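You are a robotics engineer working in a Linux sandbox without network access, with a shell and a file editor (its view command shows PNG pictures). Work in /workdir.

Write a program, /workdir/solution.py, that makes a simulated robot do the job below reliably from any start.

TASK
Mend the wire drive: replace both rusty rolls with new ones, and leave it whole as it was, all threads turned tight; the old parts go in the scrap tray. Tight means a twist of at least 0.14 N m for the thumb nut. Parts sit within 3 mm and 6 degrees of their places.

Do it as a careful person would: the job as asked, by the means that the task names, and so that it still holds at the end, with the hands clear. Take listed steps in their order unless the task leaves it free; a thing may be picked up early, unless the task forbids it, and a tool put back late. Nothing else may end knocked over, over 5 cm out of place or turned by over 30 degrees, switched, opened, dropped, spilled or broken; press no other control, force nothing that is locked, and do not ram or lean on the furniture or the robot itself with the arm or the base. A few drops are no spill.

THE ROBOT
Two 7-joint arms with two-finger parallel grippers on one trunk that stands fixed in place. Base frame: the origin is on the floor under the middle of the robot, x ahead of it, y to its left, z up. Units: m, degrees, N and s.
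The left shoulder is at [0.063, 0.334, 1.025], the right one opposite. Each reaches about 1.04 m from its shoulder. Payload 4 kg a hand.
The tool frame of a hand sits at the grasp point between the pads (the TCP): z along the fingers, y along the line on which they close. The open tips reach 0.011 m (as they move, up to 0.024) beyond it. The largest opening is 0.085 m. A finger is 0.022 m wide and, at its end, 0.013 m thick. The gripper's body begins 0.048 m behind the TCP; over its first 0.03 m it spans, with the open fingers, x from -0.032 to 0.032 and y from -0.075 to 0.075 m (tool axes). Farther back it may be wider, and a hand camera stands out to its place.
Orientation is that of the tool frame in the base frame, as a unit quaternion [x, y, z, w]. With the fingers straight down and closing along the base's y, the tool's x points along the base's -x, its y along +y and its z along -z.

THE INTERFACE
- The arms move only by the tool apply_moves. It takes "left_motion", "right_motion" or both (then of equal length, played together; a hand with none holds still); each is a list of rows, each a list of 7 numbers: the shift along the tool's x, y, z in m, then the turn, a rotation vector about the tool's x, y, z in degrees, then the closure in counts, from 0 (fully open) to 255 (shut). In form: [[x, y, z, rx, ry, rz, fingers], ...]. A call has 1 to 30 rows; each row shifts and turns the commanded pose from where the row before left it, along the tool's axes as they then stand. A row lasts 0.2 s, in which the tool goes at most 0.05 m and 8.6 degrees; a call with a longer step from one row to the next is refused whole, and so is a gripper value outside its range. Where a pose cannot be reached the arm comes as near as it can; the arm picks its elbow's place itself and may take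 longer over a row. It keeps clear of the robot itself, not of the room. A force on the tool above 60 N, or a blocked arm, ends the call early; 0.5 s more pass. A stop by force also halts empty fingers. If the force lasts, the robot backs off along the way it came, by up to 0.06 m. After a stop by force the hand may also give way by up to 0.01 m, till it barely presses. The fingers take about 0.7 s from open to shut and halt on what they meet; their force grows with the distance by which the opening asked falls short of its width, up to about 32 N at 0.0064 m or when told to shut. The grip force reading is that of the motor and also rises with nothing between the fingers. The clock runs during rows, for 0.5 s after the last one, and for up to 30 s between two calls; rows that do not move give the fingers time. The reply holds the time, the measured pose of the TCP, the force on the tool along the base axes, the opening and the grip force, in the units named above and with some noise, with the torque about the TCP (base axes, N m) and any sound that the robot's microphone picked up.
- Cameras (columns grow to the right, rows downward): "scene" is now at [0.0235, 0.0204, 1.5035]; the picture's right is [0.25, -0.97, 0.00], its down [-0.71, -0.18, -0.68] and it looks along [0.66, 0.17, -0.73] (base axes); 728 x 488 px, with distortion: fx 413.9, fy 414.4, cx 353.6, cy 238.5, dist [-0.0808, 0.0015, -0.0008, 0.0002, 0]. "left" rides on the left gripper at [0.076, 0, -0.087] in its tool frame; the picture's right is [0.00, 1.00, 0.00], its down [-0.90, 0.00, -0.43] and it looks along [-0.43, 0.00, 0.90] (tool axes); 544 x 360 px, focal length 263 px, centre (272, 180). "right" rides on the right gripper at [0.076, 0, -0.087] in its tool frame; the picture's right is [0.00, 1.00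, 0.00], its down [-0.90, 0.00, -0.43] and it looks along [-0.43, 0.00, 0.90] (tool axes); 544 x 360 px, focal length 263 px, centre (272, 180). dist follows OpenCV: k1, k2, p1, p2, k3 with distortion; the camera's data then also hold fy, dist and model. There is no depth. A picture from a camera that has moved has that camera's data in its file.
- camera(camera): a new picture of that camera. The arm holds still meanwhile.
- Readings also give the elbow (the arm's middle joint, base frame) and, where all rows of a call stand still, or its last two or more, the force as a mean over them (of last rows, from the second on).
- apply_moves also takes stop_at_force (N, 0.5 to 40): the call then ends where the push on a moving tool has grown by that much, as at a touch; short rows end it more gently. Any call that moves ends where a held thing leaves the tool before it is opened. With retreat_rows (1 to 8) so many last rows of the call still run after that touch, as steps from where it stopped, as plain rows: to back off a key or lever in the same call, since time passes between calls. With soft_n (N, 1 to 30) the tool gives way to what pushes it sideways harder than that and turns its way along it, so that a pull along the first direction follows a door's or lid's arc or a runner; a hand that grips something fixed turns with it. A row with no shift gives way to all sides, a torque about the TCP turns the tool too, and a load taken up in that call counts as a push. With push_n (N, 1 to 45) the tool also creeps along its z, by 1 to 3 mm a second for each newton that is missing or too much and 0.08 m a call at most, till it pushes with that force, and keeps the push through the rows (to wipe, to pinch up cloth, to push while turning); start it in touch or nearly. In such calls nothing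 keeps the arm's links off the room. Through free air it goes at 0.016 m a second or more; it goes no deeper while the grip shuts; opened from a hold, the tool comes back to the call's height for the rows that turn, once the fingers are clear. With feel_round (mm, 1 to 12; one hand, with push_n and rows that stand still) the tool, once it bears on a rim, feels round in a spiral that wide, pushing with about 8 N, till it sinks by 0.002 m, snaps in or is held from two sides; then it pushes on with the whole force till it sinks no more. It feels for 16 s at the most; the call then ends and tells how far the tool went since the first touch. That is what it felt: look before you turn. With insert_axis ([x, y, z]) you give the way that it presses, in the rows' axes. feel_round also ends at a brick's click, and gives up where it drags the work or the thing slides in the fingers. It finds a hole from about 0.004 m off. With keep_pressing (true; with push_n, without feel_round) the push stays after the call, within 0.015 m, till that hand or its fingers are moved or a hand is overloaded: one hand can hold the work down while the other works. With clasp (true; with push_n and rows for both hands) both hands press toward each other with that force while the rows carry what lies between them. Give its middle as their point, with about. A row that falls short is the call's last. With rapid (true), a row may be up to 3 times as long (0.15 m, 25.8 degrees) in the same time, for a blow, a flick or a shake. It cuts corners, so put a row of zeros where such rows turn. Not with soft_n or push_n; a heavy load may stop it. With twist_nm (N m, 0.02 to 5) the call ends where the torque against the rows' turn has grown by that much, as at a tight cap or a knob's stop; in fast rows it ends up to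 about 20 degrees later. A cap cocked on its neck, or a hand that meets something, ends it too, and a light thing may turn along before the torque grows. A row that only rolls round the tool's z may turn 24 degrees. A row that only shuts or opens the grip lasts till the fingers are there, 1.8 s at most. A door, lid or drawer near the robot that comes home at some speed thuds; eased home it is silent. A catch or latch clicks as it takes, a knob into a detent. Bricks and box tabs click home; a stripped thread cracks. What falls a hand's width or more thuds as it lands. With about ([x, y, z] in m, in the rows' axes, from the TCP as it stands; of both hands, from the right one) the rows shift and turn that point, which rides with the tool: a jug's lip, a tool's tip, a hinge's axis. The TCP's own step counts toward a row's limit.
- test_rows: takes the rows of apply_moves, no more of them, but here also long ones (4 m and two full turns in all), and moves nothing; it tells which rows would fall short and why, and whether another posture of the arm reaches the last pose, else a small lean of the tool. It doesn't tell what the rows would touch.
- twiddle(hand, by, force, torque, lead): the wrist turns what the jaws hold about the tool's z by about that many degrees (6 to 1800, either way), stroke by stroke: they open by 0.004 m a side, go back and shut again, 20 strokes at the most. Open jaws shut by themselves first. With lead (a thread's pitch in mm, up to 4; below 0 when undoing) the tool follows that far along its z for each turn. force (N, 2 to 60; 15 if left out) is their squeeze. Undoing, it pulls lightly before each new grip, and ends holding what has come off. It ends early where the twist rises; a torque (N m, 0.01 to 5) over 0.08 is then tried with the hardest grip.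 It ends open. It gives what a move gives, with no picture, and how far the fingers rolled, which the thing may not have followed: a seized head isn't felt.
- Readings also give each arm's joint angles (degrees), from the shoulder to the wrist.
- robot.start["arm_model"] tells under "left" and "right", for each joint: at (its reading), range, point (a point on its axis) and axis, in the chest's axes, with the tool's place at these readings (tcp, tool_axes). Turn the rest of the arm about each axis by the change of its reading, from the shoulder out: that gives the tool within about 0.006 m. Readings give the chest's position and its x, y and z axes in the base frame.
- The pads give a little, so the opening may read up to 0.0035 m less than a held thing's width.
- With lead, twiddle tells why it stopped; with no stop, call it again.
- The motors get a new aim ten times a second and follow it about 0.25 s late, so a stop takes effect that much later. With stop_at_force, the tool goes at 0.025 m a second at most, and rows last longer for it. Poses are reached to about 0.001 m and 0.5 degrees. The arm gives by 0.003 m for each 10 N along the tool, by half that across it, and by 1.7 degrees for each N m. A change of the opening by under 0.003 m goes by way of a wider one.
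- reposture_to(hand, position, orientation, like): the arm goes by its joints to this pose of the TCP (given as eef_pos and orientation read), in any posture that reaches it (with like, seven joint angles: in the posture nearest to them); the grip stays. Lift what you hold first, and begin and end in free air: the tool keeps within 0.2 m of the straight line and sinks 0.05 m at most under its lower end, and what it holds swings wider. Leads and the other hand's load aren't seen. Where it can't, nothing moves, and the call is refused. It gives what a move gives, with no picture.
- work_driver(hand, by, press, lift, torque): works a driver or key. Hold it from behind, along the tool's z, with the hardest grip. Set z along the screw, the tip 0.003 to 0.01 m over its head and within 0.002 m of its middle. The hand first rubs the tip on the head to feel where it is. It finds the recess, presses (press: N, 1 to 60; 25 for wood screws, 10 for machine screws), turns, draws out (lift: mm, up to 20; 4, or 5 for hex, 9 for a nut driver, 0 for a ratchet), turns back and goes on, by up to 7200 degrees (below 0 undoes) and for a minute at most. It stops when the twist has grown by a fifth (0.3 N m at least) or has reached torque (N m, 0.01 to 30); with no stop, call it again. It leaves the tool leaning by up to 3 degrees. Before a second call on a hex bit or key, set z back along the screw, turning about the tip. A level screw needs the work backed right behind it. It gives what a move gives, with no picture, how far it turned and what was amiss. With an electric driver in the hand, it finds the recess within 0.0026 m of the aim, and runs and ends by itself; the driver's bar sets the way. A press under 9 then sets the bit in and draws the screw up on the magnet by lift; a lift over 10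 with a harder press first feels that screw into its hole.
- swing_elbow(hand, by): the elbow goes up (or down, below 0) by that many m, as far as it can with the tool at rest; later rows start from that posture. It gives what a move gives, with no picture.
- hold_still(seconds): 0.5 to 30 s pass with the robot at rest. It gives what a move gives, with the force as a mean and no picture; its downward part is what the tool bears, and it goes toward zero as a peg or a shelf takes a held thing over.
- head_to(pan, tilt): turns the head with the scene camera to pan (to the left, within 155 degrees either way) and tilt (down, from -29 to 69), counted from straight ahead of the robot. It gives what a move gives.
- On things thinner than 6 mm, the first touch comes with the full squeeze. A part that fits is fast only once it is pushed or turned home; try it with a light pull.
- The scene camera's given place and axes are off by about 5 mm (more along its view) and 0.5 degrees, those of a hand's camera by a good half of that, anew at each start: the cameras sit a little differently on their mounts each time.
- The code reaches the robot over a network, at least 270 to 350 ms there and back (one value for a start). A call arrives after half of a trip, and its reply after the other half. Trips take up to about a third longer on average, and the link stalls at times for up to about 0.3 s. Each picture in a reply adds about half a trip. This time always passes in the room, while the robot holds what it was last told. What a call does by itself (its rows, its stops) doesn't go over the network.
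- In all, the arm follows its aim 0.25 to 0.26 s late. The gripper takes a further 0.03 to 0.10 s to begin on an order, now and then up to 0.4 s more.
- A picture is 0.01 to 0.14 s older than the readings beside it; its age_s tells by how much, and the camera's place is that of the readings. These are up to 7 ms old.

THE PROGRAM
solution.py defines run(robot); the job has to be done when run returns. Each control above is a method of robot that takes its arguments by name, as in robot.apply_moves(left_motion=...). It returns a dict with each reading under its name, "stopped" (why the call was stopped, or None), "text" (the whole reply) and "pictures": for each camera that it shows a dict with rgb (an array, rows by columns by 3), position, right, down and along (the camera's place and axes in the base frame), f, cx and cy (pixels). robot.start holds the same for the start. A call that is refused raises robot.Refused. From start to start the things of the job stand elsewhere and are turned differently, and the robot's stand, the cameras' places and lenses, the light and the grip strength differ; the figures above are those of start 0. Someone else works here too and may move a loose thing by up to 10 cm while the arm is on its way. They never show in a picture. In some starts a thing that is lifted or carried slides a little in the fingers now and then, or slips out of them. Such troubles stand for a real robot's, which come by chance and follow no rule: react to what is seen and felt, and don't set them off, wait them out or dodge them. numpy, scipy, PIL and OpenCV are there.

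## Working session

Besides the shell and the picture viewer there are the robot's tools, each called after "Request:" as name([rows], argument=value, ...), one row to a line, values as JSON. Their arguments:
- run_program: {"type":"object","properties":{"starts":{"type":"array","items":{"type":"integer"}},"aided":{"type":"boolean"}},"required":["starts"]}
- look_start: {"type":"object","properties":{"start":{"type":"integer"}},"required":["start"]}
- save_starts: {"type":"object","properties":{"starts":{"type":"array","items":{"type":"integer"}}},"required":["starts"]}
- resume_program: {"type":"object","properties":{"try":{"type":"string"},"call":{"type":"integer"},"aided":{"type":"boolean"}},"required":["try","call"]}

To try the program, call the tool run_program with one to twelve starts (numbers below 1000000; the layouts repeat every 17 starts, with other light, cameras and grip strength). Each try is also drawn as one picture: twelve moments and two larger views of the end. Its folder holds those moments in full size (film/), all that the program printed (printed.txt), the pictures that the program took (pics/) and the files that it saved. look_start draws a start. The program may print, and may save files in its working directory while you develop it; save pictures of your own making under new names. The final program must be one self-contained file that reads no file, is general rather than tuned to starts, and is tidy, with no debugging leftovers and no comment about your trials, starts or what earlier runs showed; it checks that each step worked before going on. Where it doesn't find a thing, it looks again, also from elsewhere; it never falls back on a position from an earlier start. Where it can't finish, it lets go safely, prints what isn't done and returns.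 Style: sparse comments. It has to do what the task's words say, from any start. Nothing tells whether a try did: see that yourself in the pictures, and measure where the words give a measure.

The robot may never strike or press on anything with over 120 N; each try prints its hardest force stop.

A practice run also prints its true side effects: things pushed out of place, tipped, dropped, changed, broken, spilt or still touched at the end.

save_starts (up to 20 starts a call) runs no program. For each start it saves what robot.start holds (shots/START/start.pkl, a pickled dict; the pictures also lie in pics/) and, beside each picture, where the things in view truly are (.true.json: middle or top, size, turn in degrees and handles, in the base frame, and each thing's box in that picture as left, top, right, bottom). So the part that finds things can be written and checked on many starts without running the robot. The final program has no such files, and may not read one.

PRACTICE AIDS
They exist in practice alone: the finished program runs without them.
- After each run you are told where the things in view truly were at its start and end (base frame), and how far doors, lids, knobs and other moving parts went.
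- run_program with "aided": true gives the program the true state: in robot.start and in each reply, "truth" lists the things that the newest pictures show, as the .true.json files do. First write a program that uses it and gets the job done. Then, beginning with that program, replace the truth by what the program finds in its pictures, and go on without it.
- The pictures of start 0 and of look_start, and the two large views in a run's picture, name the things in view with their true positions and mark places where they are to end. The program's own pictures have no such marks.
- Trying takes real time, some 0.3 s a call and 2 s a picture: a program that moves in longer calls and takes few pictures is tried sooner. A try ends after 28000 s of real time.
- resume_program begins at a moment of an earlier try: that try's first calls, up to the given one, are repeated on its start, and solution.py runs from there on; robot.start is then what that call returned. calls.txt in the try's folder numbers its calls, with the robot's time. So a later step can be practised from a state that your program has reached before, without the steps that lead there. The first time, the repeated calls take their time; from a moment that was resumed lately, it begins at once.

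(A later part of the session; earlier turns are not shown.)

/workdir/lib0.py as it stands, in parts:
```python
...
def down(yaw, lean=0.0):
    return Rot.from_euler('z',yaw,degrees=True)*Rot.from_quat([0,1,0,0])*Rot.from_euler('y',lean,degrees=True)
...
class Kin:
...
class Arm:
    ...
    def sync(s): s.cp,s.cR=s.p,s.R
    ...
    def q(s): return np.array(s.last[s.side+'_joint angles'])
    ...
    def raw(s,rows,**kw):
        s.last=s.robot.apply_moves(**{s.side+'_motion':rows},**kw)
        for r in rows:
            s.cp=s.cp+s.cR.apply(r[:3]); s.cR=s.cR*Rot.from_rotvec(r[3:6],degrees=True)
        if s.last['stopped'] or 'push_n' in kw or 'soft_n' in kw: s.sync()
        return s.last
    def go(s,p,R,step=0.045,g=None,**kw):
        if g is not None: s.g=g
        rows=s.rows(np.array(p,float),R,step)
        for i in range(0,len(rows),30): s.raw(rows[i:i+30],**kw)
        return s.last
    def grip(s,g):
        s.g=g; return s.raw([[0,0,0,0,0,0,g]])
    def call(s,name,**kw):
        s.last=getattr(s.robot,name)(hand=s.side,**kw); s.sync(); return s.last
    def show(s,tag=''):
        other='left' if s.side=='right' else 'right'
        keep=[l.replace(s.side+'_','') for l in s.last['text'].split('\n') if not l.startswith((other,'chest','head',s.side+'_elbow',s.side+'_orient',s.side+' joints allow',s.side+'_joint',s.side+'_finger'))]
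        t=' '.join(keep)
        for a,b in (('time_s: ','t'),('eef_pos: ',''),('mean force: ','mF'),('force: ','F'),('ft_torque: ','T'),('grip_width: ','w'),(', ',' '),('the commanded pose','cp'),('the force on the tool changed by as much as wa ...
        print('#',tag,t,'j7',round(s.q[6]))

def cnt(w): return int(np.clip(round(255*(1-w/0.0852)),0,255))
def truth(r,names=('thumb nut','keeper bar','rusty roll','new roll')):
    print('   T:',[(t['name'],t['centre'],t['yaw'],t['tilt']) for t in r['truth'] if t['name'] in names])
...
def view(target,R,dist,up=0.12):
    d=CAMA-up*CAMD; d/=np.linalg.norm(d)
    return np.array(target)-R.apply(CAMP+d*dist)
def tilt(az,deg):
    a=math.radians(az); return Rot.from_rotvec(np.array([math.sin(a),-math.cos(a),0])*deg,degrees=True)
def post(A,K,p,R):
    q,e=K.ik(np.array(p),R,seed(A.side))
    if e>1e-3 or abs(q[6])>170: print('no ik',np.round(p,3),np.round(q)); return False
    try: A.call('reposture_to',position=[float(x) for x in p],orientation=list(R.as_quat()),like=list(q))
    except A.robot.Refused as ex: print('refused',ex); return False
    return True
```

View /workdir/tmp/m.png

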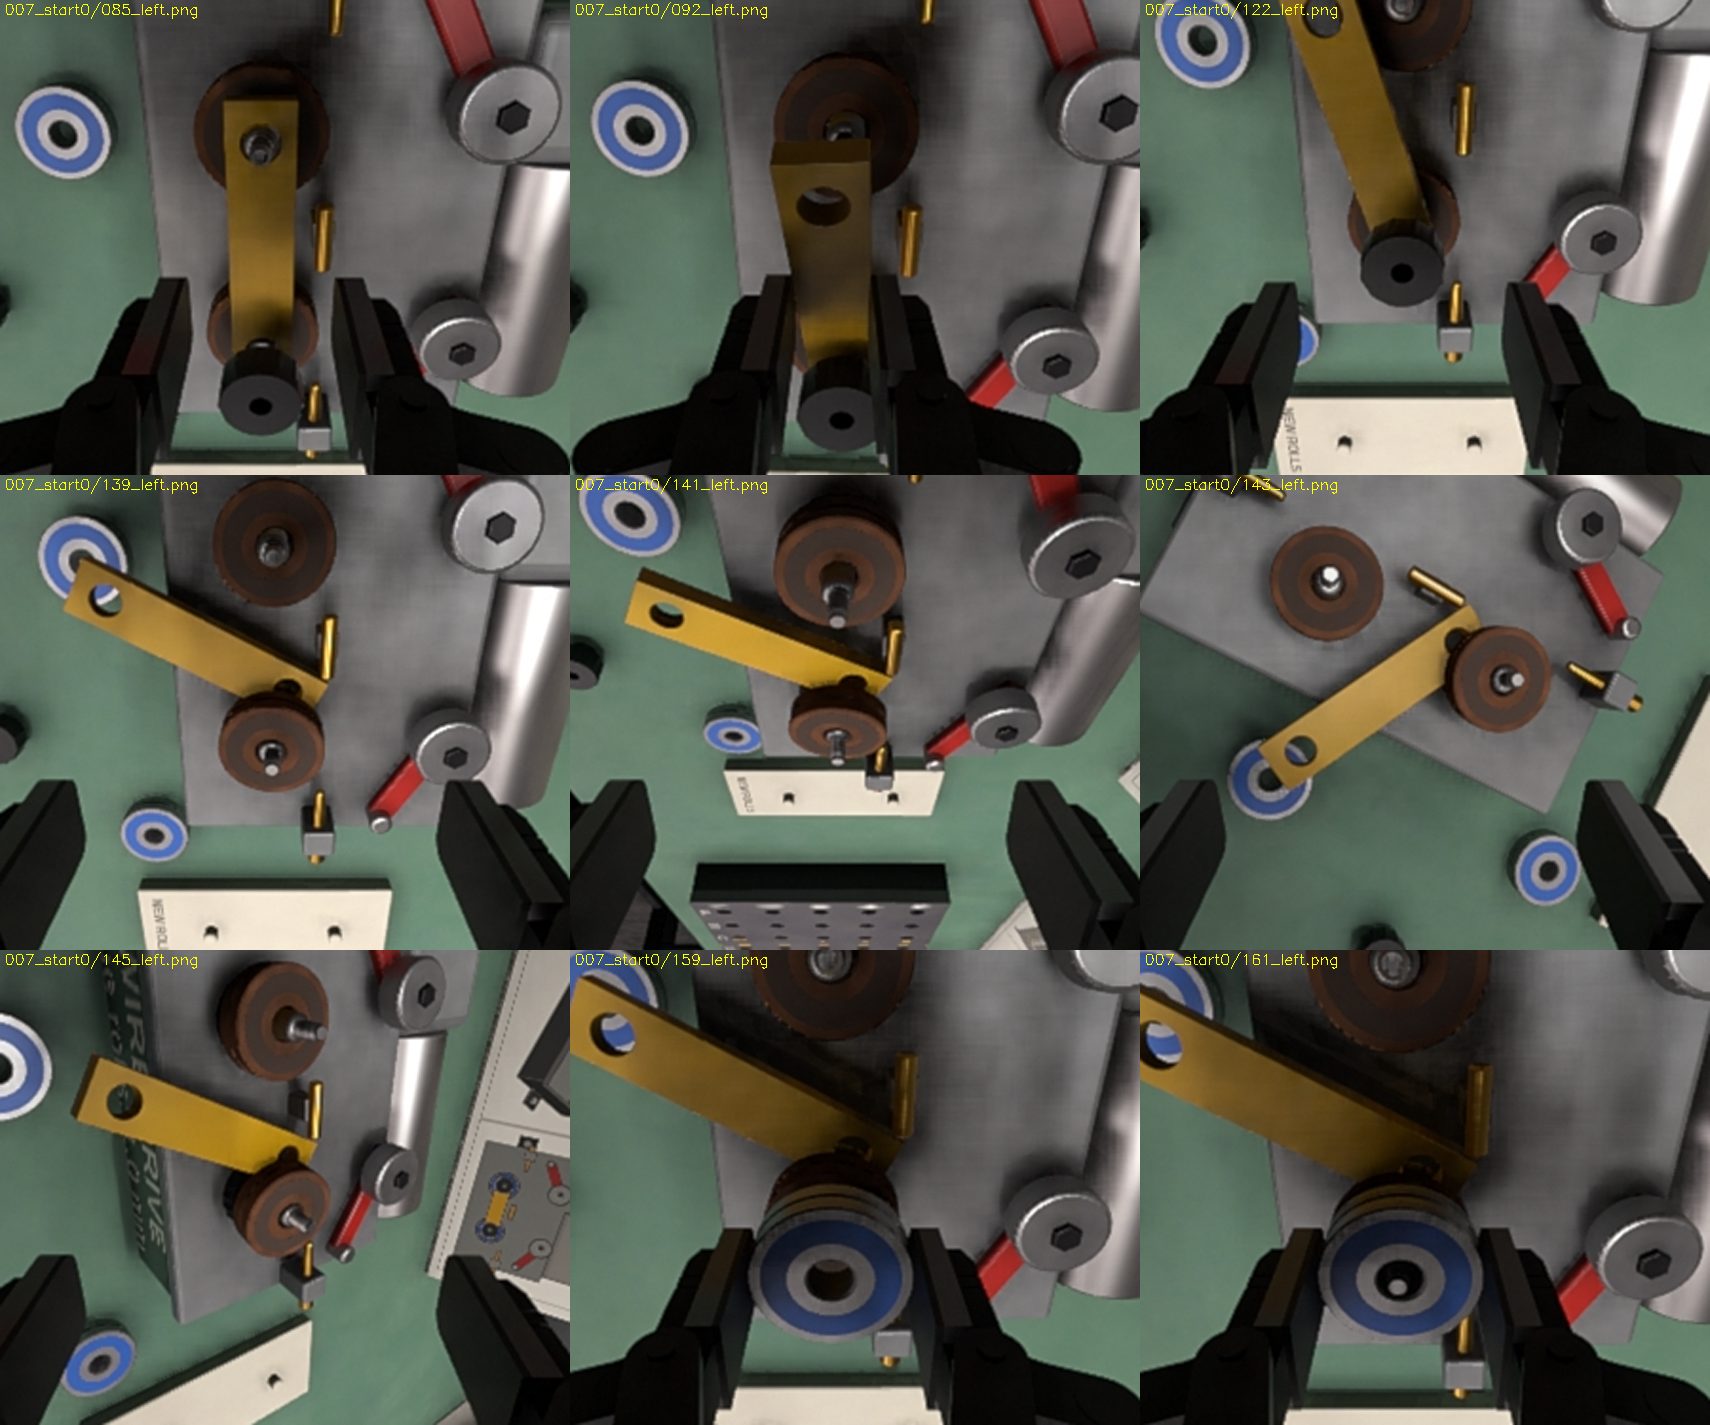

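```bash
cd /workdir; cat lib0.py > solution.py; cat >> solution.py <<'EOF'
import json
def run(robot):
    rng=np.random.default_rng(int(robot.start['left_eef_pos'][0]*1e4))
    L=Arm(robot,'left'); Rt=Arm(robot,'right'); K=Kin(robot.start,'left')
    known={}; log=[]
    def note(r):
        for n in set(t['name'] for t in r['truth']): known[n]=[t for t in r['truth'] if t['name']==n]
    note(robot.start); T=robot.start['truth']
    c=np.array(known['keeper bar'][0]['centre']); news=[t['centre'] for t in known['new roll']]
    def cam(tag,name=None):
        r=robot.camera(camera='left'); note(r); log.append((tag,r['truth'],L.last['left_eef_pos'],L.last['left_grip_width'])); json.dump(log,open('log.json','w'))
        if name:
            ts=[t for t in r['truth'] if t['name']==name]
            if not ts: print('   none',tag); return None
            t=min(ts,key=lambda t:np.linalg.norm(np.array(t['centre'])-L.p))
            print('   T',tag,t['centre'],t['yaw'],t['tilt'],'in hand',np.round(L.R.inv().apply(np.array(t['centre'])-L.p)*1000,1)); return np.array(t['centre'])
    Rt.go([0.42,-0.42,1.1],down(0))
    R=down(-90)
    post(L,K,[c[0]-0.02,c[1],0.92],R)
    def up(z=0.885): L.go([*L.cp[:2],z],L.cR)
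    def exact(p,RR=R,tol=0.0004):
        p=np.array(p); L.go(p,RR)
        for k in range(4):
            e=p-L.p
            if np.linalg.norm(e[:2])<tol: break
            L.go(L.cp+0.8*e,L.cR)
        print('   exact',k,np.round((L.p-p)*1000,1))
    def put(xy,z,w,name):
        L.go([*xy,0.885],R); L.go([*xy,z+0.008],R); cam('held low '+name,name); L.go([*xy,z-0.008],R,stop_at_force=4); L.show('put'); L.grip(cnt(w)); L.go(L.cp+[0,0,0.04],R); cam('put '+name,name); up()
    roll=lambda deg,dz=0.0,g=255,s=22.5: [[0,0,dz/math.ceil(abs(deg)/s),0,0,deg/math.ceil(abs(deg)/s),g]]*math.ceil(abs(deg)/s)
    still=lambda n,g=255: [[0]*6+[g]]*n
    spots=[]
    for x,y in [(x,y) for y in (0.06,0.0,-0.06,0.11,-0.11) for x in(-0.17,-0.11)]:
        p=c[:2]+[x,y]
        if all(np.linalg.norm(p-np.array(t['centre'][:2]))>(0.058 if t['name']=='new roll' else 0.11) for t in T if t['name'] in('new roll','scrap tray')): spots.append(p)
    print(np.round(spots,3))
    studs=[c[:2]+[0,0.036],c[:2]-[0,0.036]]
    def recentre(s,z,j7,g):
        e=L.R.inv().apply(np.array([*s,z])-L.p); 
        if np.linalg.norm(L.p-L.cp)<0.0012: e=L.cR.inv().apply(np.array([*s,z])-L.cp)
        else: L.sync()
        L.raw([[0]*6+[g]]+[[*map(float,e),0,0,0,g]]+roll(j7-L.q[6],g=g))
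    for i,s in enumerate(studs):
        L.go([*s,0.885],R,g=cnt(0.038)); L.go([*s,0.852],R,step=0.02)
        for k in range(12):
            recentre(s,0.852+0.00078*k,145,cnt(0.036))
            L.raw(still(1)+roll(-292,-0.0008)+([[0,0,-0.003,0,0,0,255]]+still(3) if k>5 else [])); 
            if k>5:
                L.show('pull%d'%k)
                if L.last['left_force'][2]>-2.5:
                    L.g=255; L.go(L.cp+[0,0,0.01],L.cR,stop_at_force=5); L.show('lift')
                    if not L.last['stopped']: break
        up(); cam('nut off','thumb nut'); put(spots[i],0.77,0.036,'thumb nut')
    L.go([*c[:2],0.885],R,g=cnt(0.032)); cam('bar on studs','keeper bar'); exact([*c[:2],0.8405]); L.grip(255); L.show('bar')
    L.go(L.cp+[0,0,0.022],R,stop_at_force=6); L.show('lift'); up(); cam('bar off','keeper bar')
    bs=max(spots[2:],key=lambda p:min(np.linalg.norm((p-np.array(q[:2]))*[1,0.5]) for q in spots[:2]+news))
    put(bs,0.765,0.034,'keeper bar')
    tray=np.array(known['scrap tray'][0]['centre'][:2]); a=math.radians(known['scrap tray'][0]['yaw'])
    for s,sg in zip(studs,(1,-1)):
        L.go([*s,0.885],R,g=cnt(0.052)); cam('rusty on stud','rusty roll'); exact([*s,0.8266]); L.grip(255); L.show('rusty')
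        L.go(L.cp+[0,0,0.034],R,stop_at_force=6); L.show('lift'); up(); cam('rusty off','rusty roll')
        put(tray+sg*0.026*np.array([math.cos(a),math.sin(a)]),0.768,0.046,'rusty roll')
    L.g=0
    for RR,d in((R,0.19),(tilt(90,-25)*R,0.19),(tilt(0,35)*R,0.2)):
        L.go(view([*c[:2],0.805],RR,d),RR); cam('bare')
    L.go([c[0]-0.02,c[1],0.92],R)
    news=[p for p in news if np.hypot(p[0]-0.063,p[1]-0.334)<0.72]
    for src,s in zip(news,studs):
        L.go([*src[:2],0.885],R,g=cnt(0.054)); L.go([*src[:2],0.82],R); p=cam('new lying','new roll')
        L.go([*p[:2],0.79],R); L.go([*p[:2],0.755],R,stop_at_force=4); L.show('table'); L.go(L.cp+[0,0,0.003],R); L.grip(255); L.show('new')
        L.go(L.cp+[0,0,0.04],R); cam('new held','new roll')
        up(); L.go([*s,0.885],R); p=cam('new held','new roll'); off=rng.normal(0,0.0008,2); print('off',np.round(off*1000,1))
        exact([*(s+off+(L.p-p)[:2]),0.862]); cam('new over','new roll')
        for k in range(3):
            L.go([*L.cp[:2],0.82],R,stop_at_force=5); L.show('touch'); p=cam('new touch','new roll')
            if L.p[2]<0.8285: break
            L.raw(still(3),push_n=10,feel_round=3); L.show('feel')
        L.grip(cnt(0.052)); up(); cam('new mounted','new roll')
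    L.go([*bs,0.885],R,g=cnt(0.036)); L.go([*bs,0.82],R); b=cam('bar lying','keeper bar')
    L.go([*b[:2],0.78],R); L.go([*b[:2],0.755],R,stop_at_force=4); L.show('table'); L.go(L.cp+[0,0,0.001],R); L.grip(255); L.show('bar'); up()
    L.go([*c[:2],0.885],R); p=cam('bar held','keeper bar'); off=rng.normal(0,0.0006,2); print('off',np.round(off*1000,1))
    exact([*(c[:2]+off+(L.p-p)[:2]),0.864]); cam('bar over','keeper bar')
    for k in range(3):
        L.go([*L.cp[:2],0.832],R,stop_at_force=5); L.show('touch'); p=cam('bar touch','keeper bar')
        if p[2]<0.8205: break
        L.raw(still(3),push_n=10,feel_round=3); L.show('feel')
    L.grip(cnt(0.032)); up(); cam('bar mounted','keeper bar')
    for i,s in enumerate(studs):
        L.go([*spots[i],0.885],R,g=cnt(0.04)); L.go([*spots[i],0.82],R); p=cam('nut lying','thumb nut'); L.go([*p[:2],0.769],R); L.grip(255); L.go(L.cp+[0,0,0.03],R); cam('nut held','thumb nut'); up()
        L.go([*s,0.885],R); L.raw(roll(-145-L.q[6])); p=cam('nut held','thumb nut'); off=rng.normal(0,0.0006,2); print('off',np.round(off*1000,1))
        exact([*(s+off+(L.p-p)[:2]),0.868],L.cR); cam('nut over','thumb nut')
        L.go([*L.cp[:2],0.85],L.cR,stop_at_force=4); L.show('touch'); cam('nut touch','thumb nut')
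        if i==0: L.raw(still(3),push_n=6,feel_round=2); L.show('feel'); cam('nut felt','thumb nut')
        L.raw(roll(290),push_n=5,twist_nm=0.15); L.show('start'); cam('nut started','thumb nut')
        L.raw([[0,0,-0.003,0,0,0,255]]+still(3)); L.show('pull'); L.raw([[0,0,0.002,0,0,0,255]]); cam('nut pulled','thumb nut')
        z0=L.p[2]
        for k in range(10):
            recentre(s,z0-0.0008*k,-145,cnt(0.036))
            L.grip(255)
            L.raw(roll(292,0.0008,s=22.5 if k<5 else 10),twist_nm=0.1); L.show('turn%d'%k)
            if L.last['stopped']: break
            if k==4 and i==0:
                L.call('twiddle',by=720,lead=1.0,force=20,torque=0.2); L.show('twiddle'); break
        cam('nut down','thumb nut')
        L.grip(255)
        for k in range(8):
            L.raw([[0,0,0,0,0,3,255]]+still(2)); L.show('tight')
            if L.last['left_ft_torque'][2]>0.25: break
        L.grip(cnt(0.038)); up(); cam('nut done','thumb nut')
EOF
```

```text
(no output)
```

Request:
run_program(starts=[0,2,6,7,14,15], aided=true)

```text
start 0: the program ran to its end; ended at 703 s after 291 calls; force stops 0; side effects: none; picture: runs/008_start0/film.png
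truly, at the start (base frame, m): new roll middle [0.636, 0.033, 0.746], turned -52.0 degrees; new roll middle [0.619, 0.189, 0.746], turned -20.0 degrees; keeper bar middle [0.704, 0.17, 0.819], turned -90.0 degrees; thumb nut middle [0.704, 0.206, 0.833], turned -90.0 degrees; thumb nut middle [0.704, 0.134, 0.833], turned -90.0 degrees; rusty roll middle [0.704, 0.206, 0.809], turned -90.0 degrees; rusty roll middle [0.704, 0.134, 0.809], turned -90.0 degrees; scrap top [0.622, 0.343, 0.744], turned -66.0 degrees; scrap tray middle [0.622, 0.343, 0.755], turned -66.0 degrees
truly, at the end (base frame, m): new roll middle [0.703, 0.206, 0.809], turned -52.0 degrees; new roll middle [0.619, 0.189, 0.746], turned -20.0 degrees; keeper bar middle [0.704, 0.169, 0.818], turned -91.0 degrees; thumb nut middle [0.704, 0.206, 0.833], turned 74.0 degrees; thumb nut middle [0.704, 0.134, 0.833], turned 57.0 degrees; rusty roll middle [0.63, 0.322, 0.75], turned -90.0 degrees; rusty roll middle [0.615, 0.367, 0.75], turned -90.0 degrees; scrap top [0.622, 0.343, 0.744], turned -66.0 degrees; roll board middle [0.701, -0.045, 0.75], turned -90.0 degrees; scrap tray middle [0.622, 0.343, 0.755], turned -66.0 degrees; leaflet middle [1.042, 0.162, 0.873], turned -98.0 degrees
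.31] w0.0252 j7 40
   T nut done [0.704, 0.206, 0.833] 74.0 0 in hand [-0.3  0.5 52.8]
   T nut lying [0.533, 0.171, 0.749] 16.0 0 in hand [ 0.9 -2.  71. ]
   T nut held [0.534, 0.17, 0.779] 16.0 1 in hand [-0.7  0.6 19.4]
   T nut held [0.703, 0.131, 0.866] 57.0 1 in hand [-0.8  0.  18.4]
off [0.  0.3]
   exact 3 [-0.9  0.7 -1.1]
   T nut over [0.703, 0.135, 0.849] 57.0 1 in hand [-0.7 -0.  17.9]
# touch t583.1 [0.7035 0.1345 0.8575] F[0.4 -0.3 1.0] T[-0.08 0.03 -0.01] w0.0252 stopped in row 1 (left hand): touch; cp now lies on the row's line as far along as the tool got j7 -134
   T nut touch [0.704, 0.134, 0.839] 57.0 0 in hand [-0.7  0.1 18.5]
# start t592.0 [0.7031 0.1335 0.8564] F[-0.7 -1.7 4.4] T[-0.17 0.06 0.02] w0.0252 j7 136
   T nut started [0.704, 0.134, 0.838] 127.0 0 in hand [-0.9  0.2 18.4]
# pull t594.2 [0.7031 0.1336 0.8564] F[1.1 -2.7 1.7] mF[0.96 -2.35 1.58] T[-0.25 -0.06 -0.02] w0.0252 j7 136
   T nut pulled [0.704, 0.134, 0.838] 127.0 0 in hand [-0.9  0.2 18.4]
# turn0 t609.0 [0.7024 0.1337 0.8512] F[-6.4 -2.4 -0.3] T[0.05 0.03 0.01] w0.0256 j7 134
# turn1 t622.1 [0.7033 0.1343 0.8547] F[-8.3 -2.4 0.0] T[-0.01 0.06 0.02] w0.0261 j7 146
# turn2 t635.9 [0.7026 0.1343 0.8535] F[-7.0 -3.6 1.3] T[0.08 0.07 0.02] w0.026 j7 147
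# turn3 t649.2 [0.7043 0.134 0.8527] F[-7.0 -0.6 1.7] T[-0.02 -0.04 0.01] w0.0254 j7 146
# turn4 t662.5 [0.7039 0.1339 0.8506] F[-6.7 -0.1 0.5] T[0.0 -0.03 0.01] w0.0256 j7 148
# turn5 t677.2 [0.7034 0.1338 0.8513] F[-6.9 -1.0 -0.1] T[0.02 0.09 0.03] w0.0259 j7 168
# turn6 t689.2 [0.7041 0.1339 0.8521] F[-1.0 0.3 -0.2] T[-0.04 0.04 -0.1] w0.025 stopped in row 13 (left hand): the torque grew by the amount asked; cp is now the measured one j7 -26
   T nut down [0.704, 0.134, 0.833] 71.0 0 in hand [ 0.  -0.1 19.1]
# tight t692.3 [0.704 0.1339 0.8521] F[-0.4 -0.6 0.2] mF[-0.29 -0.28 0.07] T[-0.01 -0.02 0.15] w0.025 j7 -24
# tight t693.8 [0.7041 0.1339 0.8522] F[-2.7 -0.7 0.0] mF[-2.65 0.43 0.52] T[0.04 0.03 0.14] w0.025 j7 -21
# tight t695.2 [0.7041 0.1339 0.8522] F[-0.4 -0.3 -0.1] mF[-0.49 -0.01 0.27] T[-0.02 -0.03 0.22] w0.025 j7 -19
# tight t696.7 [0.704 0.1339 0.8522] F[0.0 -0.2 -0.4] mF[-0.21 -0.42 -0.13] T[-0.02 -0.02 0.17] w0.025 j7 -16
# tight t698.1 [0.704 0.1339 0.8522] F[0.8 -0.1 -0.4] mF[0.06 -0.24 -0.11] T[-0.03 -0.04 0.24] w0.025 j7 -13
# tight t699.6 [0.704 0.134 0.8522] F[-0.1 -0.7 -0.1] mF[0.42 -0.49 0.33] T[0.02 0.02 0.51] w0.0258 j7 -11
   T nut done [0.704, 0.134, 0.833] 57.0 0 in hand [-0.3  1.1 51.5]

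start 2: the program ran to its end; ended at 726 s after 287 calls; force stops 0; side effects: none; picture: runs/008_start2/film.png
truly, at the start (base frame, m): new roll middle [0.538, -0.125, 0.746], turned 42.0 degrees; new roll middle [0.602, 0.095, 0.746], turned -124.0 degrees; keeper bar middle [0.704, 0.12, 0.819], turned -90.0 degrees; thumb nut middle [0.704, 0.156, 0.833], turned -90.0 degrees; thumb nut middle [0.704, 0.084, 0.833], turned -90.0 degrees; rusty roll middle [0.704, 0.156, 0.809], turned -90.0 degrees; rusty roll middle [0.704, 0.084, 0.809], turned -90.0 degrees; scrap top [0.605, 0.293, 0.744], turned -111.0 degrees; scrap tray middle [0.605, 0.293, 0.755], turned -111.0 degrees; roll board middle [0.701, -0.095, 0.75], turned -90.0 degrees
truly, at the end (base frame, m): new roll middle [0.703, 0.156, 0.809], turned 43.0 degrees; new roll middle [0.602, 0.095, 0.746], turned -124.0 degrees; keeper bar middle [0.704, 0.12, 0.819], turned -90.0 degrees; thumb nut middle [0.704, 0.156, 0.833], turned 72.0 degrees; thumb nut middle [0.704, 0.084, 0.833], turned 71.0 degrees; rusty roll middle [0.597, 0.268, 0.75], turned -91.0 degrees; rusty roll middle [0.704, 0.084, 0.809], turned -88.0 degrees; scrap top [0.607, 0.293, 0.744], turned -111.0 degrees; roll board middle [0.701, -0.095, 0.75], turned -90.0 degrees; scrap tray middle [0.607, 0.293, 0.755], turned -111.0 degrees; leaflet middle [1.052, 0.081, 0.873], turned -95.0 degrees
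18, 0.779] 36.0 1 in hand [ 0.1 -0.4 21.2]
   T nut held [0.705, 0.085, 0.864] 72.0 1 in hand [ 0.4  0.4 21.8]
off [0.3 0.4]
   exact 3 [ 0.3 -0.  -0.7]
   T nut over [0.705, 0.084, 0.846] 72.0 1 in hand [-0.2  0.4 21.3]
# touch t601.9 [0.7041 0.0839 0.8602] F[0.5 -0.1 0.9] T[0.01 0.04 0.0] w0.0254 stopped in row 1 (left hand): touch; cp now lies on the row's line as far along as the tool got j7 -137
   T nut touch [0.704, 0.084, 0.839] 72.0 0 in hand [ 0.2  0.1 21.2]
# start t610.9 [0.704 0.0839 0.8592] F[-0.3 0.9 4.6] T[0.02 0.01 0.03] w0.0254 j7 138
   T nut started [0.704, 0.084, 0.838] 143.0 0 in hand [ 0.   0.1 21.2]
# pull t613.3 [0.704 0.0839 0.8592] F[-0.4 0.1 2.6] mF[-0.15 0.18 1.99] T[0.01 0.0 0.0] w0.0254 j7 138
   T nut pulled [0.704, 0.084, 0.838] 143.0 0 in hand [ 0.   0.1 21.2]
# turn0 t628.2 [0.7041 0.0841 0.8547] F[0.4 -0.4 0.7] T[-0.01 0.01 0.0] w0.0256 j7 140
# turn1 t641.4 [0.7042 0.0838 0.8577] F[0.6 -1.2 1.5] T[0.26 0.03 -0.05] w0.0255 j7 142
# turn2 t654.7 [0.7042 0.084 0.8559] F[0.8 -0.2 0.1] T[0.0 0.01 0.0] w0.0255 j7 148
# turn3 t667.9 [0.7039 0.0841 0.8551] F[-1.0 0.1 3.0] T[-0.02 0.05 0.05] w0.0261 j7 146
# turn4 t681.0 [0.7042 0.084 0.8539] F[1.3 0.5 2.6] T[0.19 0.04 0.05] w0.0256 j7 149
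# turn5 t696.5 [0.7042 0.0839 0.8536] F[0.1 -1.3 0.0] T[-0.02 0.0 0.01] w0.0252 j7 163
# turn6 t708.5 [0.7038 0.084 0.8541] F[-0.4 -0.3 -0.1] T[0.0 0.01 -0.01] w0.026 stopped in row 12 (left hand): the torque grew by the amount asked; cp is now the measured one j7 -32
   T nut down [0.704, 0.084, 0.833] 88.0 0 in hand [ 0.2  0.  21.1]
# tight t711.6 [0.7038 0.084 0.8541] F[0.9 0.0 -0.3] mF[-0.27 -0.46 -0.02] T[0.01 -0.01 0.14] w0.026 j7 -30
# tight t713.2 [0.7038 0.084 0.8541] F[0.7 -0.5 0.1] mF[0.14 -0.15 -0.18] T[0.03 0.0 0.18] w0.026 j7 -27
# tight t714.7 [0.7038 0.084 0.8541] F[0.9 0.2 -1.0] mF[0.01 -0.43 -0.15] T[-0.01 0.01 0.24] w0.026 j7 -24
# tight t716.2 [0.7038 0.0841 0.8541] F[-0.3 0.2 0.4] mF[-0.64 -0.2 -0.06] T[-0.2 -0.03 0.22] w0.026 j7 -21
# tight t717.6 [0.7039 0.084 0.8541] F[0.3 -0.6 1.0] mF[0.36 0.06 -0.12] T[0.08 0.05 0.22] w0.0256 j7 -19
# tight t719.1 [0.7039 0.084 0.8541] F[-0.1 -0.3 0.0] mF[0.57 0.03 -0.01] T[-0.03 0.0 0.19] w0.0256 j7 -16
# tight t720.6 [0.7038 0.0839 0.8541] F[-0.3 -0.8 0.4] mF[-0.32 -0.32 -0.18] T[0.04 0.0 0.15] w0.0256 j7 -13
# tight t722.1 [0.7039 0.084 0.8541] F[0.6 -1.3 -0.6] mF[0.25 -0.4 0.09] T[-0.02 -0.02 0.16] w0.0249 j7 -10
   T nut done [0.704, 0.084, 0.833] 71.0 0 in hand [ 0.8 -0.2 51. ]

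start 6: the program ran to its end; ended at 755 s after 295 calls; force stops 0; side effects: none; picture: runs/008_start6/film.png
truly, at the start (base frame, m): new roll middle [0.547, -0.088, 0.746], turned -66.0 degrees; new roll middle [0.598, 0.07, 0.746], turned -12.0 degrees; keeper bar middle [0.704, 0.12, 0.819], turned -90.0 degrees; thumb nut middle [0.704, 0.156, 0.833], turned -90.0 degrees; thumb nut middle [0.704, 0.084, 0.833], turned -90.0 degrees; rusty roll middle [0.704, 0.156, 0.809], turned -90.0 degrees; rusty roll middle [0.704, 0.084, 0.809], turned -90.0 degrees; scrap top [0.727, 0.339, 0.744], turned -58.0 degrees; scrap tray middle [0.727, 0.339, 0.755], turned -58.0 degrees; roll board middle [0.701, -0.095, 0.75], turned -90.0 degrees
truly, at the end (base frame, m): new roll middle [0.704, 0.157, 0.809], turned -67.0 degrees; new roll middle [0.704, 0.084, 0.809], turned -15.0 degrees; keeper bar middle [0.704, 0.121, 0.819], turned -90.0 degrees; thumb nut middle [0.704, 0.156, 0.833], turned 72.0 degrees; thumb nut middle [0.704, 0.084, 0.833], turned 73.0 degrees; rusty roll middle [0.74, 0.32, 0.75], turned -90.0 degrees; rusty roll middle [0.714, 0.359, 0.75], turned -90.0 degrees; scrap top [0.727, 0.339, 0.744], turned -58.0 degrees; roll board middle [0.701, -0.095, 0.75], turned -90.0 degrees; scrap tray middle [0.727, 0.339, 0.755], turned -58.0 degrees; leaflet middle [1.015, 0.15, 0.873], turned -92.0 degrees
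 1 in hand [-1.3  0.1 18.4]
   T nut held [0.704, 0.083, 0.867] 69.0 1 in hand [-0.9  0.  19.1]
off [ 0.5 -0.2]
   exact 2 [-0.1 -0.3 -0.3]
   T nut over [0.704, 0.083, 0.848] 69.0 1 in hand [-1.  -0.6 19.7]
# touch t629.9 [0.7035 0.0851 0.858] F[0.4 0.9 1.4] T[-0.04 0.02 -0.01] w0.0262 stopped in row 1 (left hand): touch; cp now lies on the row's line as far along as the tool got j7 -138
   T nut touch [0.704, 0.084, 0.839] 70.0 0 in hand [-1.1 -0.2 19. ]
# start t638.8 [0.703 0.0838 0.8572] F[-4.0 1.3 5.4] T[0.02 0.08 0.05] w0.0262 j7 138
   T nut started [0.704, 0.084, 0.838] 140.0 0 in hand [-1.  -0.1 19.2]
# pull t641.0 [0.703 0.0839 0.8571] F[-3.4 1.3 2.2] mF[-3.23 1.22 1.99] T[-0.15 -0.05 0.0] w0.0262 j7 138
   T nut pulled [0.704, 0.084, 0.838] 140.0 0 in hand [-1.  -0.1 19.1]
# turn0 t656.7 [0.7045 0.0839 0.8523] F[0.1 -1.6 -0.1] T[0.0 0.02 0.01] w0.0256 j7 140
# turn1 t669.7 [0.704 0.0838 0.8551] F[0.0 -3.1 2.1] T[0.06 0.09 0.03] w0.026 j7 144
# turn2 t683.1 [0.7042 0.084 0.8526] F[-3.0 -2.2 0.8] T[0.0 0.02 0.02] w0.0252 j7 147
# turn3 t697.3 [0.7035 0.0841 0.8548] F[-2.1 -2.1 2.7] T[0.02 0.0 -0.02] w0.0259 j7 148
# turn4 t711.6 [0.7037 0.0838 0.8526] F[-1.1 -1.8 -0.2] T[0.02 0.0 -0.03] w0.0262 j7 147
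# turn5 t726.2 [0.7043 0.0838 0.8509] F[-3.1 -0.7 0.5] T[0.01 -0.01 0.06] w0.0259 j7 160
# turn6 t737.6 [0.7041 0.084 0.8532] F[-0.3 -1.8 -0.8] T[0.01 0.01 -0.13] w0.0261 stopped in row 12 (left hand): the torque grew by the amount asked; cp is now the measured one j7 -34
   T nut down [0.704, 0.084, 0.833] 86.0 0 in hand [-0.   0.  20.2]
# tight t740.7 [0.7041 0.084 0.8532] F[0.3 0.6 0.8] mF[-0.1 -0.2 0.25] T[-0.06 -0.01 0.17] w0.0261 j7 -32
# tight t742.2 [0.7041 0.084 0.8532] F[-0.3 -0.7 0.7] mF[-0.23 -0.57 -0.04] T[-0.08 -0.03 0.19] w0.0261 j7 -29
# tight t743.6 [0.7041 0.084 0.8532] F[-0.4 0.8 -0.2] mF[0.3 -0.05 0.27] T[-0.05 0.0 0.18] w0.0261 j7 -26
# tight t745.2 [0.704 0.0841 0.8532] F[2.4 0.3 -0.6] mF[2.54 -0.37 -0.04] T[-0.05 -0.04 0.19] w0.0261 j7 -23
# tight t746.6 [0.7037 0.084 0.8532] F[-1.1 0.0 0.4] mF[0.05 -0.22 0.69] T[0.0 0.01 0.15] w0.0258 j7 -20
# tight t748.1 [0.7038 0.084 0.8531] F[2.0 -2.9 -1.0] mF[1.01 -2.33 -0.03] T[0.08 -0.01 0.06] w0.0258 j7 -17
# tight t749.5 [0.7039 0.084 0.8532] F[0.6 -1.1 0.1] mF[0.32 -0.99 0.21] T[0.0 -0.01 0.19] w0.0252 j7 -14
# tight t751.0 [0.7039 0.084 0.8531] F[0.4 -0.6 0.4] mF[0.27 -0.12 0.13] T[-0.01 -0.04 0.23] w0.0252 j7 -12
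   T nut done [0.704, 0.084, 0.833] 73.0 0 in hand [ 0.7  1.6 51.4]

start 7: the program ran to its end; ended at 655 s after 285 calls; force stops 0; side effects: wd worn1 was dropped, not set down; picture: runs/008_start7/film.png
truly, at the start (base frame, m): new roll middle [0.569, 0.097, 0.746], turned -32.0 degrees; new roll middle [0.645, 0.044, 0.746], turned -86.0 degrees; keeper bar middle [0.704, 0.17, 0.819], turned -90.0 degrees; thumb nut middle [0.704, 0.206, 0.833], turned -90.0 degrees; thumb nut middle [0.704, 0.134, 0.833], turned -90.0 degrees; rusty roll middle [0.704, 0.206, 0.809], turned -90.0 degrees; rusty roll middle [0.704, 0.134, 0.809], turned -90.0 degrees; scrap top [0.712, 0.414, 0.744], turned -111.0 degrees; scrap tray middle [0.712, 0.414, 0.755], turned -111.0 degrees; roll board middle [0.701, -0.045, 0.75], turned -90.0 degrees
truly, at the end (base frame, m): new roll middle [0.705, 0.206, 0.809], turned -32.0 degrees; new roll middle [0.704, 0.134, 0.809], turned -85.0 degrees; keeper bar middle [0.704, 0.17, 0.819], turned -90.0 degrees; thumb nut middle [0.742, 0.188, 0.804], turned -17.0 degrees; thumb nut middle [0.704, 0.134, 0.833], turned 69.0 degrees; rusty roll middle [0.616, 0.365, 0.746], turned 45.0 degrees; roll board middle [0.701, -0.045, 0.75], turned -90.0 degrees; leaflet middle [0.953, 0.289, 0.873], turned -76.0 degrees; scrap tray middle [0.713, 0.416, 0.755], turned -112.0 degrees
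1 in hand [ 1.6  0.6 21.7]
off [ 0.6 -0.6]
   exact 1 [-0.1 -0.1  0.5]
   T nut over [0.704, 0.133, 0.847] 69.0 1 in hand [ 1.8  0.1 21.5]
# touch t484.9 [0.7052 0.1331 0.8599] F[-0.7 2.4 0.2] T[-0.07 0.04 0.01] w0.025 stopped in row 1 (left hand): touch; cp now lies on the row's line as far along as the tool got j7 -140
   T nut touch [0.704, 0.134, 0.839] 69.0 0 in hand [ 1.5  0.1 20.9]
# start t493.9 [0.7055 0.1351 0.859] F[-3.8 4.1 4.0] T[0.15 0.04 0.04] w0.025 j7 133
   T nut started [0.704, 0.134, 0.838] 140.0 0 in hand [ 1.8 -0.1 21. ]
# pull t496.2 [0.7056 0.1351 0.859] F[-0.9 3.7 -0.6] mF[-1.24 4.58 -0.07] T[0.14 0.02 0.01] w0.025 j7 133
   T nut pulled [0.704, 0.134, 0.838] 139.0 0 in hand [ 1.8 -0.2 21. ]
# turn0 t512.2 [0.7061 0.1346 0.8562] F[-0.1 5.0 0.4] T[0.16 -0.1 -0.01] w0.0252 j7 129
# turn1 t525.1 [0.7063 0.1339 0.8568] F[5.8 4.1 -0.4] T[0.06 -0.24 0.0] w0.0252 j7 143
# turn2 t538.4 [0.7061 0.134 0.8572] F[11.5 1.3 0.3] T[-0.1 -0.28 0.02] w0.0257 j7 147
# turn3 t553.4 [0.7056 0.1338 0.8555] F[19.2 -0.5 1.0] T[-0.11 -0.29 0.04] w0.0252 j7 144
# turn4 t568.6 [0.7052 0.1339 0.8549] F[20.0 -0.1 1.1] T[0.0 -0.39 0.02] w0.0253 j7 146
# turn5 t583.8 [0.704 0.134 0.8526] F[16.4 0.6 -0.4] T[0.05 -0.39 -0.02] w0.0255 j7 168
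# turn6 t600.2 [0.7008 0.1333 0.8545] F[9.9 1.2 0.0] T[-0.18 -0.16 0.03] w0.0254 j7 152
# turn7 t615.3 [0.7025 0.1337 0.8522] F[10.1 1.3 1.0] T[-0.06 -0.1 0.03] w0.0253 j7 149
# turn8 t630.3 [0.7029 0.1334 0.8521] F[5.2 1.4 0.0] T[0.02 -0.14 -0.03] w0.0259 j7 148
# turn9 t640.0 [0.7041 0.1337 0.8529] F[-0.9 0.7 -0.1] T[0.03 -0.05 -0.08] w0.0259 stopped in row 4 (left hand): the torque grew by the amount asked; cp is now the measured one j7 -111
   T nut down [0.704, 0.134, 0.833] 85.0 0 in hand [ 0.3 -0.  19.9]
# tight t643.1 [0.7041 0.1337 0.8529] F[-0.3 -0.5 -0.2] mF[0.22 -0.45 -0.14] T[0.0 0.04 0.14] w0.0259 j7 -108
# tight t645.3 [0.7041 0.1337 0.8529] F[-0.1 -1.2 -0.1] mF[0.07 -0.48 0.0] T[0.0 -0.05 0.21] w0.0259 j7 -105
# tight t646.8 [0.7041 0.1337 0.8529] F[-0.8 0.4 -0.6] mF[-0.32 -0.38 -0.19] T[-0.03 -0.02 0.18] w0.0259 j7 -102
# tight t648.2 [0.7041 0.1337 0.8529] F[-2.7 0.1 -1.0] mF[-2.91 -0.26 -0.65] T[0.02 -0.1 0.23] w0.0259 j7 -100
# tight t649.6 [0.7041 0.1337 0.8529] F[-3.6 -0.3 0.5] mF[-3.37 -0.01 -0.18] T[-0.03 -0.08 0.2] w0.0259 j7 -97
# tight t651.1 [0.704 0.1338 0.8529] F[-0.2 0.7 -0.3] mF[-0.71 0.02 0.03] T[0.0 -0.02 0.26] w0.0259 j7 -94
   T nut done [0.704, 0.134, 0.833] 69.0 0 in hand [-0.6 -0.6 51.1]

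start 14: the program ran to its end; ended at 720 s after 294 calls; force stops 0; side effects: none; picture: runs/008_start14/film.png
truly, at the start (base frame, m): new roll middle [0.598, 0.105, 0.746], turned -109.0 degrees; new roll middle [0.562, -0.055, 0.746], turned 102.0 degrees; keeper bar middle [0.704, 0.17, 0.819], turned -90.0 degrees; thumb nut middle [0.704, 0.206, 0.833], turned -90.0 degrees; thumb nut middle [0.704, 0.134, 0.833], turned -90.0 degrees; rusty roll middle [0.704, 0.206, 0.809], turned -90.0 degrees; rusty roll middle [0.704, 0.134, 0.809], turned -90.0 degrees; scrap top [0.665, 0.357, 0.744], turned -70.0 degrees; roll board middle [0.701, -0.045, 0.75], turned -90.0 degrees; scrap tray middle [0.665, 0.357, 0.755], turned -70.0 degrees
truly, at the end (base frame, m): new roll middle [0.704, 0.207, 0.809], turned -106.0 degrees; new roll middle [0.704, 0.134, 0.809], turned 103.0 degrees; keeper bar middle [0.704, 0.171, 0.819], turned -90.0 degrees; thumb nut middle [0.704, 0.206, 0.833], turned 72.0 degrees; thumb nut middle [0.704, 0.134, 0.833], turned 58.0 degrees; rusty roll middle [0.674, 0.334, 0.75], turned -90.0 degrees; rusty roll middle [0.655, 0.38, 0.75], turned -90.0 degrees; scrap top [0.665, 0.357, 0.744], turned -70.0 degrees; roll board middle [0.701, -0.045, 0.75], turned -90.0 degrees; scrap tray middle [0.665, 0.357, 0.755], turned -70.0 degrees; leaflet middle [1.06, 0.156, 0.873], turned -93.0 degrees
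2.42 -0.47 0.76] T[0.08 0.04 0.34] w0.025 j7 -12
   T nut done [0.704, 0.206, 0.833] 72.0 0 in hand [ 1.3  0.3 51.4]
   T nut lying [0.597, 0.228, 0.749] 19.0 0 in hand [-1.5  2.  71.3]
   T nut held [0.596, 0.229, 0.779] 18.0 0 in hand [ 1.7  1.  19.2]
   T nut held [0.702, 0.134, 0.866] 59.0 0 in hand [ 1.5  0.  20.5]
off [1.2 0.6]
   exact 1 [-0.   0.1 -0.1]
   T nut over [0.705, 0.135, 0.848] 59.0 0 in hand [ 1.8  0.1 19.9]
# touch t603.1 [0.7052 0.1328 0.8586] F[0.4 -0.5 1.2] T[0.03 0.02 0.01] w0.0252 stopped in row 1 (left hand): touch; cp now lies on the row's line as far along as the tool got j7 -135
   T nut touch [0.704, 0.134, 0.839] 59.0 0 in hand [ 1.7 -0.1 19.6]
# start t612.0 [0.7055 0.1346 0.8579] F[-2.7 1.8 3.5] T[0.03 0.07 0.03] w0.0252 j7 136
   T nut started [0.704, 0.134, 0.838] 128.0 0 in hand [ 1.6 -0.1 19.9]
# pull t614.1 [0.7055 0.1346 0.8579] F[-1.5 1.3 0.3] mF[-1.12 1.31 0.55] T[0.04 0.01 0.02] w0.0252 j7 136
   T nut pulled [0.704, 0.134, 0.838] 128.0 0 in hand [ 1.6 -0.1 19.9]
# turn0 t629.3 [0.7047 0.134 0.854] F[1.8 3.2 2.1] T[-0.05 0.01 0.04] w0.0254 j7 137
# turn1 t641.9 [0.7057 0.134 0.855] F[3.4 0.3 0.1] T[0.04 -0.11 0.03] w0.0254 j7 144
# turn2 t654.8 [0.7038 0.1342 0.8559] F[4.9 0.2 0.0] T[-0.02 -0.14 0.0] w0.026 j7 146
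# turn3 t667.8 [0.703 0.1342 0.8548] F[1.2 2.0 2.2] T[-0.05 0.04 0.01] w0.0253 j7 147
# turn4 t680.5 [0.7037 0.1338 0.8541] F[6.3 1.0 0.1] T[0.0 -0.16 0.02] w0.0255 j7 145
# turn5 t695.2 [0.7045 0.134 0.8516] F[6.6 -0.9 -0.1] T[0.01 -0.2 0.0] w0.026 j7 170
# turn6 t706.8 [0.7048 0.1345 0.8544] F[0.3 0.9 0.3] T[-0.02 -0.01 -0.14] w0.0253 stopped in row 13 (left hand): the torque grew by the amount asked; cp is now the measured one j7 -28
   T nut down [0.704, 0.134, 0.833] 73.0 0 in hand [-1.2 -0.  21.4]
# tight t709.7 [0.7048 0.1345 0.8544] F[-0.9 0.3 0.6] mF[-0.21 0.18 -0.08] T[0.01 -0.01 0.2] w0.0253 j7 -25
# tight t711.1 [0.7048 0.1345 0.8544] F[0.0 0.0 0.4] mF[0.0 -0.23 -0.07] T[-0.03 0.0 0.23] w0.0253 j7 -22
# tight t712.7 [0.7048 0.1344 0.8544] F[0.6 -1.0 0.6] mF[0.46 0.05 -0.1] T[-0.02 0.02 0.25] w0.0253 j7 -20
# tight t714.1 [0.7048 0.1344 0.8544] F[1.7 -1.9 0.1] mF[1.41 -1.61 0.07] T[-0.07 0.03 0.12] w0.0253 j7 -17
# tight t715.5 [0.7049 0.1343 0.8544] F[0.9 -3.1 0.1] mF[0.99 -2.37 0.01] T[-0.15 -0.05 0.2] w0.0253 j7 -14
# tight t717.0 [0.7049 0.1343 0.8544] F[1.6 -2.8 0.3] mF[1.9 -3.27 -0.14] T[-0.01 -0.03 0.47] w0.0258 j7 -12
   T nut done [0.704, 0.134, 0.833] 58.0 0 in hand [-2.5  0.4 52.8]

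start 15: the program ran to its end; ended at 722 s after 271 calls; force stops 0; side effects: none; picture: runs/008_start15/film.png
truly, at the start (base frame, m): new roll middle [0.619, 0.134, 0.746], turned 164.0 degrees; new roll middle [0.728, -0.17, 0.746], turned -57.0 degrees; keeper bar middle [0.704, 0.12, 0.819], turned -90.0 degrees; thumb nut middle [0.704, 0.156, 0.833], turned -90.0 degrees; thumb nut middle [0.704, 0.084, 0.833], turned -90.0 degrees; rusty roll middle [0.704, 0.156, 0.809], turned -90.0 degrees; rusty roll middle [0.704, 0.084, 0.809], turned -90.0 degrees; scrap top [0.753, 0.353, 0.744], turned -115.0 degrees; scrap tray middle [0.753, 0.353, 0.755], turned -115.0 degrees; roll board middle [0.701, -0.095, 0.75], turned -90.0 degrees
truly, at the end (base frame, m): new roll middle [0.619, 0.134, 0.746], turned 164.0 degrees; new roll middle [0.728, -0.17, 0.746], turned -57.0 degrees; keeper bar middle [0.704, 0.12, 0.807], turned -91.0 degrees; thumb nut middle [0.704, 0.156, 0.833], turned 57.0 degrees; thumb nut middle [0.704, 0.084, 0.833], turned 52.0 degrees; rusty roll middle [0.742, 0.329, 0.75], turned -90.0 degrees; rusty roll middle [0.766, 0.375, 0.75], turned -90.0 degrees; scrap top [0.753, 0.353, 0.744], turned -115.0 degrees; roll board middle [0.701, -0.095, 0.75], turned -90.0 degrees; leaflet middle [0.993, 0.175, 0.873], turned -100.0 degrees; scrap tray middle [0.753, 0.353, 0.755], turned -115.0 degrees
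-0.03 0.02 0.3] w0.0263 j7 36
   T nut done [0.704, 0.156, 0.833] 57.0 0 in hand [ 1.7 -1.7 50.7]
   T nut lying [0.531, 0.123, 0.749] 15.0 0 in hand [ 2.1 -2.8 70.2]
   T nut held [0.531, 0.123, 0.779] 15.0 1 in hand [ 0.2  0.8 18.8]
   T nut held [0.703, 0.083, 0.866] 51.0 1 in hand [-0.1 -0.3 19.6]
off [-0.   0.8]
   exact 2 [ 0.2 -0.3 -0.5]
   T nut over [0.704, 0.085, 0.848] 51.0 1 in hand [ 0.4 -0.1 19.5]
# touch t599.1 [0.7038 0.0841 0.858] F[-0.4 0.6 0.8] T[0.06 -0.15 -0.02] w0.0252 stopped in row 1 (left hand): touch; cp now lies on the row's line as far along as the tool got j7 -137
   T nut touch [0.704, 0.084, 0.839] 51.0 0 in hand [-0.1  0.  19. ]
# start t608.0 [0.7039 0.0841 0.8574] F[-3.3 -0.1 5.7] T[0.1 0.09 0.02] w0.0252 j7 138
   T nut started [0.704, 0.084, 0.838] 121.0 0 in hand [-0.1 -0.1 19.4]
# pull t610.1 [0.7039 0.0841 0.8574] F[-1.6 -2.9 1.0] mF[-1.67 -1.89 1.81] T[0.13 0.05 -0.03] w0.0252 j7 138
   T nut pulled [0.704, 0.084, 0.838] 121.0 0 in hand [-0.1 -0.1 19.4]
# turn0 t625.2 [0.7029 0.0838 0.853] F[-5.8 -0.8 3.5] T[0.03 0.0 0.01] w0.0261 j7 136
# turn1 t638.8 [0.7044 0.0838 0.8535] F[-4.9 -1.5 0.8] T[0.0 0.01 -0.01] w0.0256 j7 145
# turn2 t652.6 [0.7035 0.0842 0.8556] F[-5.7 -0.6 1.9] T[-0.02 0.17 0.03] w0.0259 j7 149
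# turn3 t666.2 [0.7035 0.0842 0.8537] F[-5.3 -0.6 -0.8] T[-0.04 0.04 0.0] w0.0262 j7 148
# turn4 t680.3 [0.7034 0.0842 0.8526] F[-6.7 -1.9 -0.1] T[-0.06 0.19 0.05] w0.025 j7 148
# turn5 t696.1 [0.7032 0.0841 0.8522] F[-4.8 -2.5 -0.3] T[0.05 0.03 0.01] w0.025 j7 162
# turn6 t708.0 [0.7042 0.0841 0.8528] F[-0.4 -0.2 0.4] T[-0.02 0.01 -0.06] w0.025 stopped in row 12 (left hand): the torque grew by the amount asked; cp is now the measured one j7 -33
   T nut down [0.704, 0.084, 0.833] 68.0 0 in hand [-0.1  0.  19.8]
# tight t711.0 [0.7042 0.0841 0.8528] F[0.8 0.1 0.4] mF[0.19 -0.36 0.3] T[-0.01 -0.01 0.1] w0.025 j7 -30
# tight t712.5 [0.7042 0.0841 0.8527] F[-0.6 0.7 -0.4] mF[-0.03 -0.28 0.22] T[-0.01 -0.02 0.1] w0.025 j7 -28
# tight t713.9 [0.7042 0.0841 0.8527] F[0.3 -0.6 -0.6] mF[0.11 -0.05 -0.1] T[-0.01 -0.04 0.23] w0.025 j7 -25
# tight t715.4 [0.7042 0.084 0.8527] F[-1.4 1.8 -0.3] mF[-1.61 2.15 0.48] T[0.04 -0.01 0.23] w0.025 j7 -22
# tight t716.8 [0.7042 0.084 0.8527] F[-0.4 2.9 0.2] mF[-0.98 2.5 0.35] T[0.03 -0.03 0.18] w0.025 j7 -19
# tight t718.3 [0.7042 0.084 0.8527] F[-1.2 2.0 1.1] mF[-1.24 2.51 -0.05] T[-0.01 -0.04 0.26] w0.025 j7 -16
   T nut done [0.704, 0.084, 0.833] 52.0 0 in hand [-0.  -1.6 50.9]
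```

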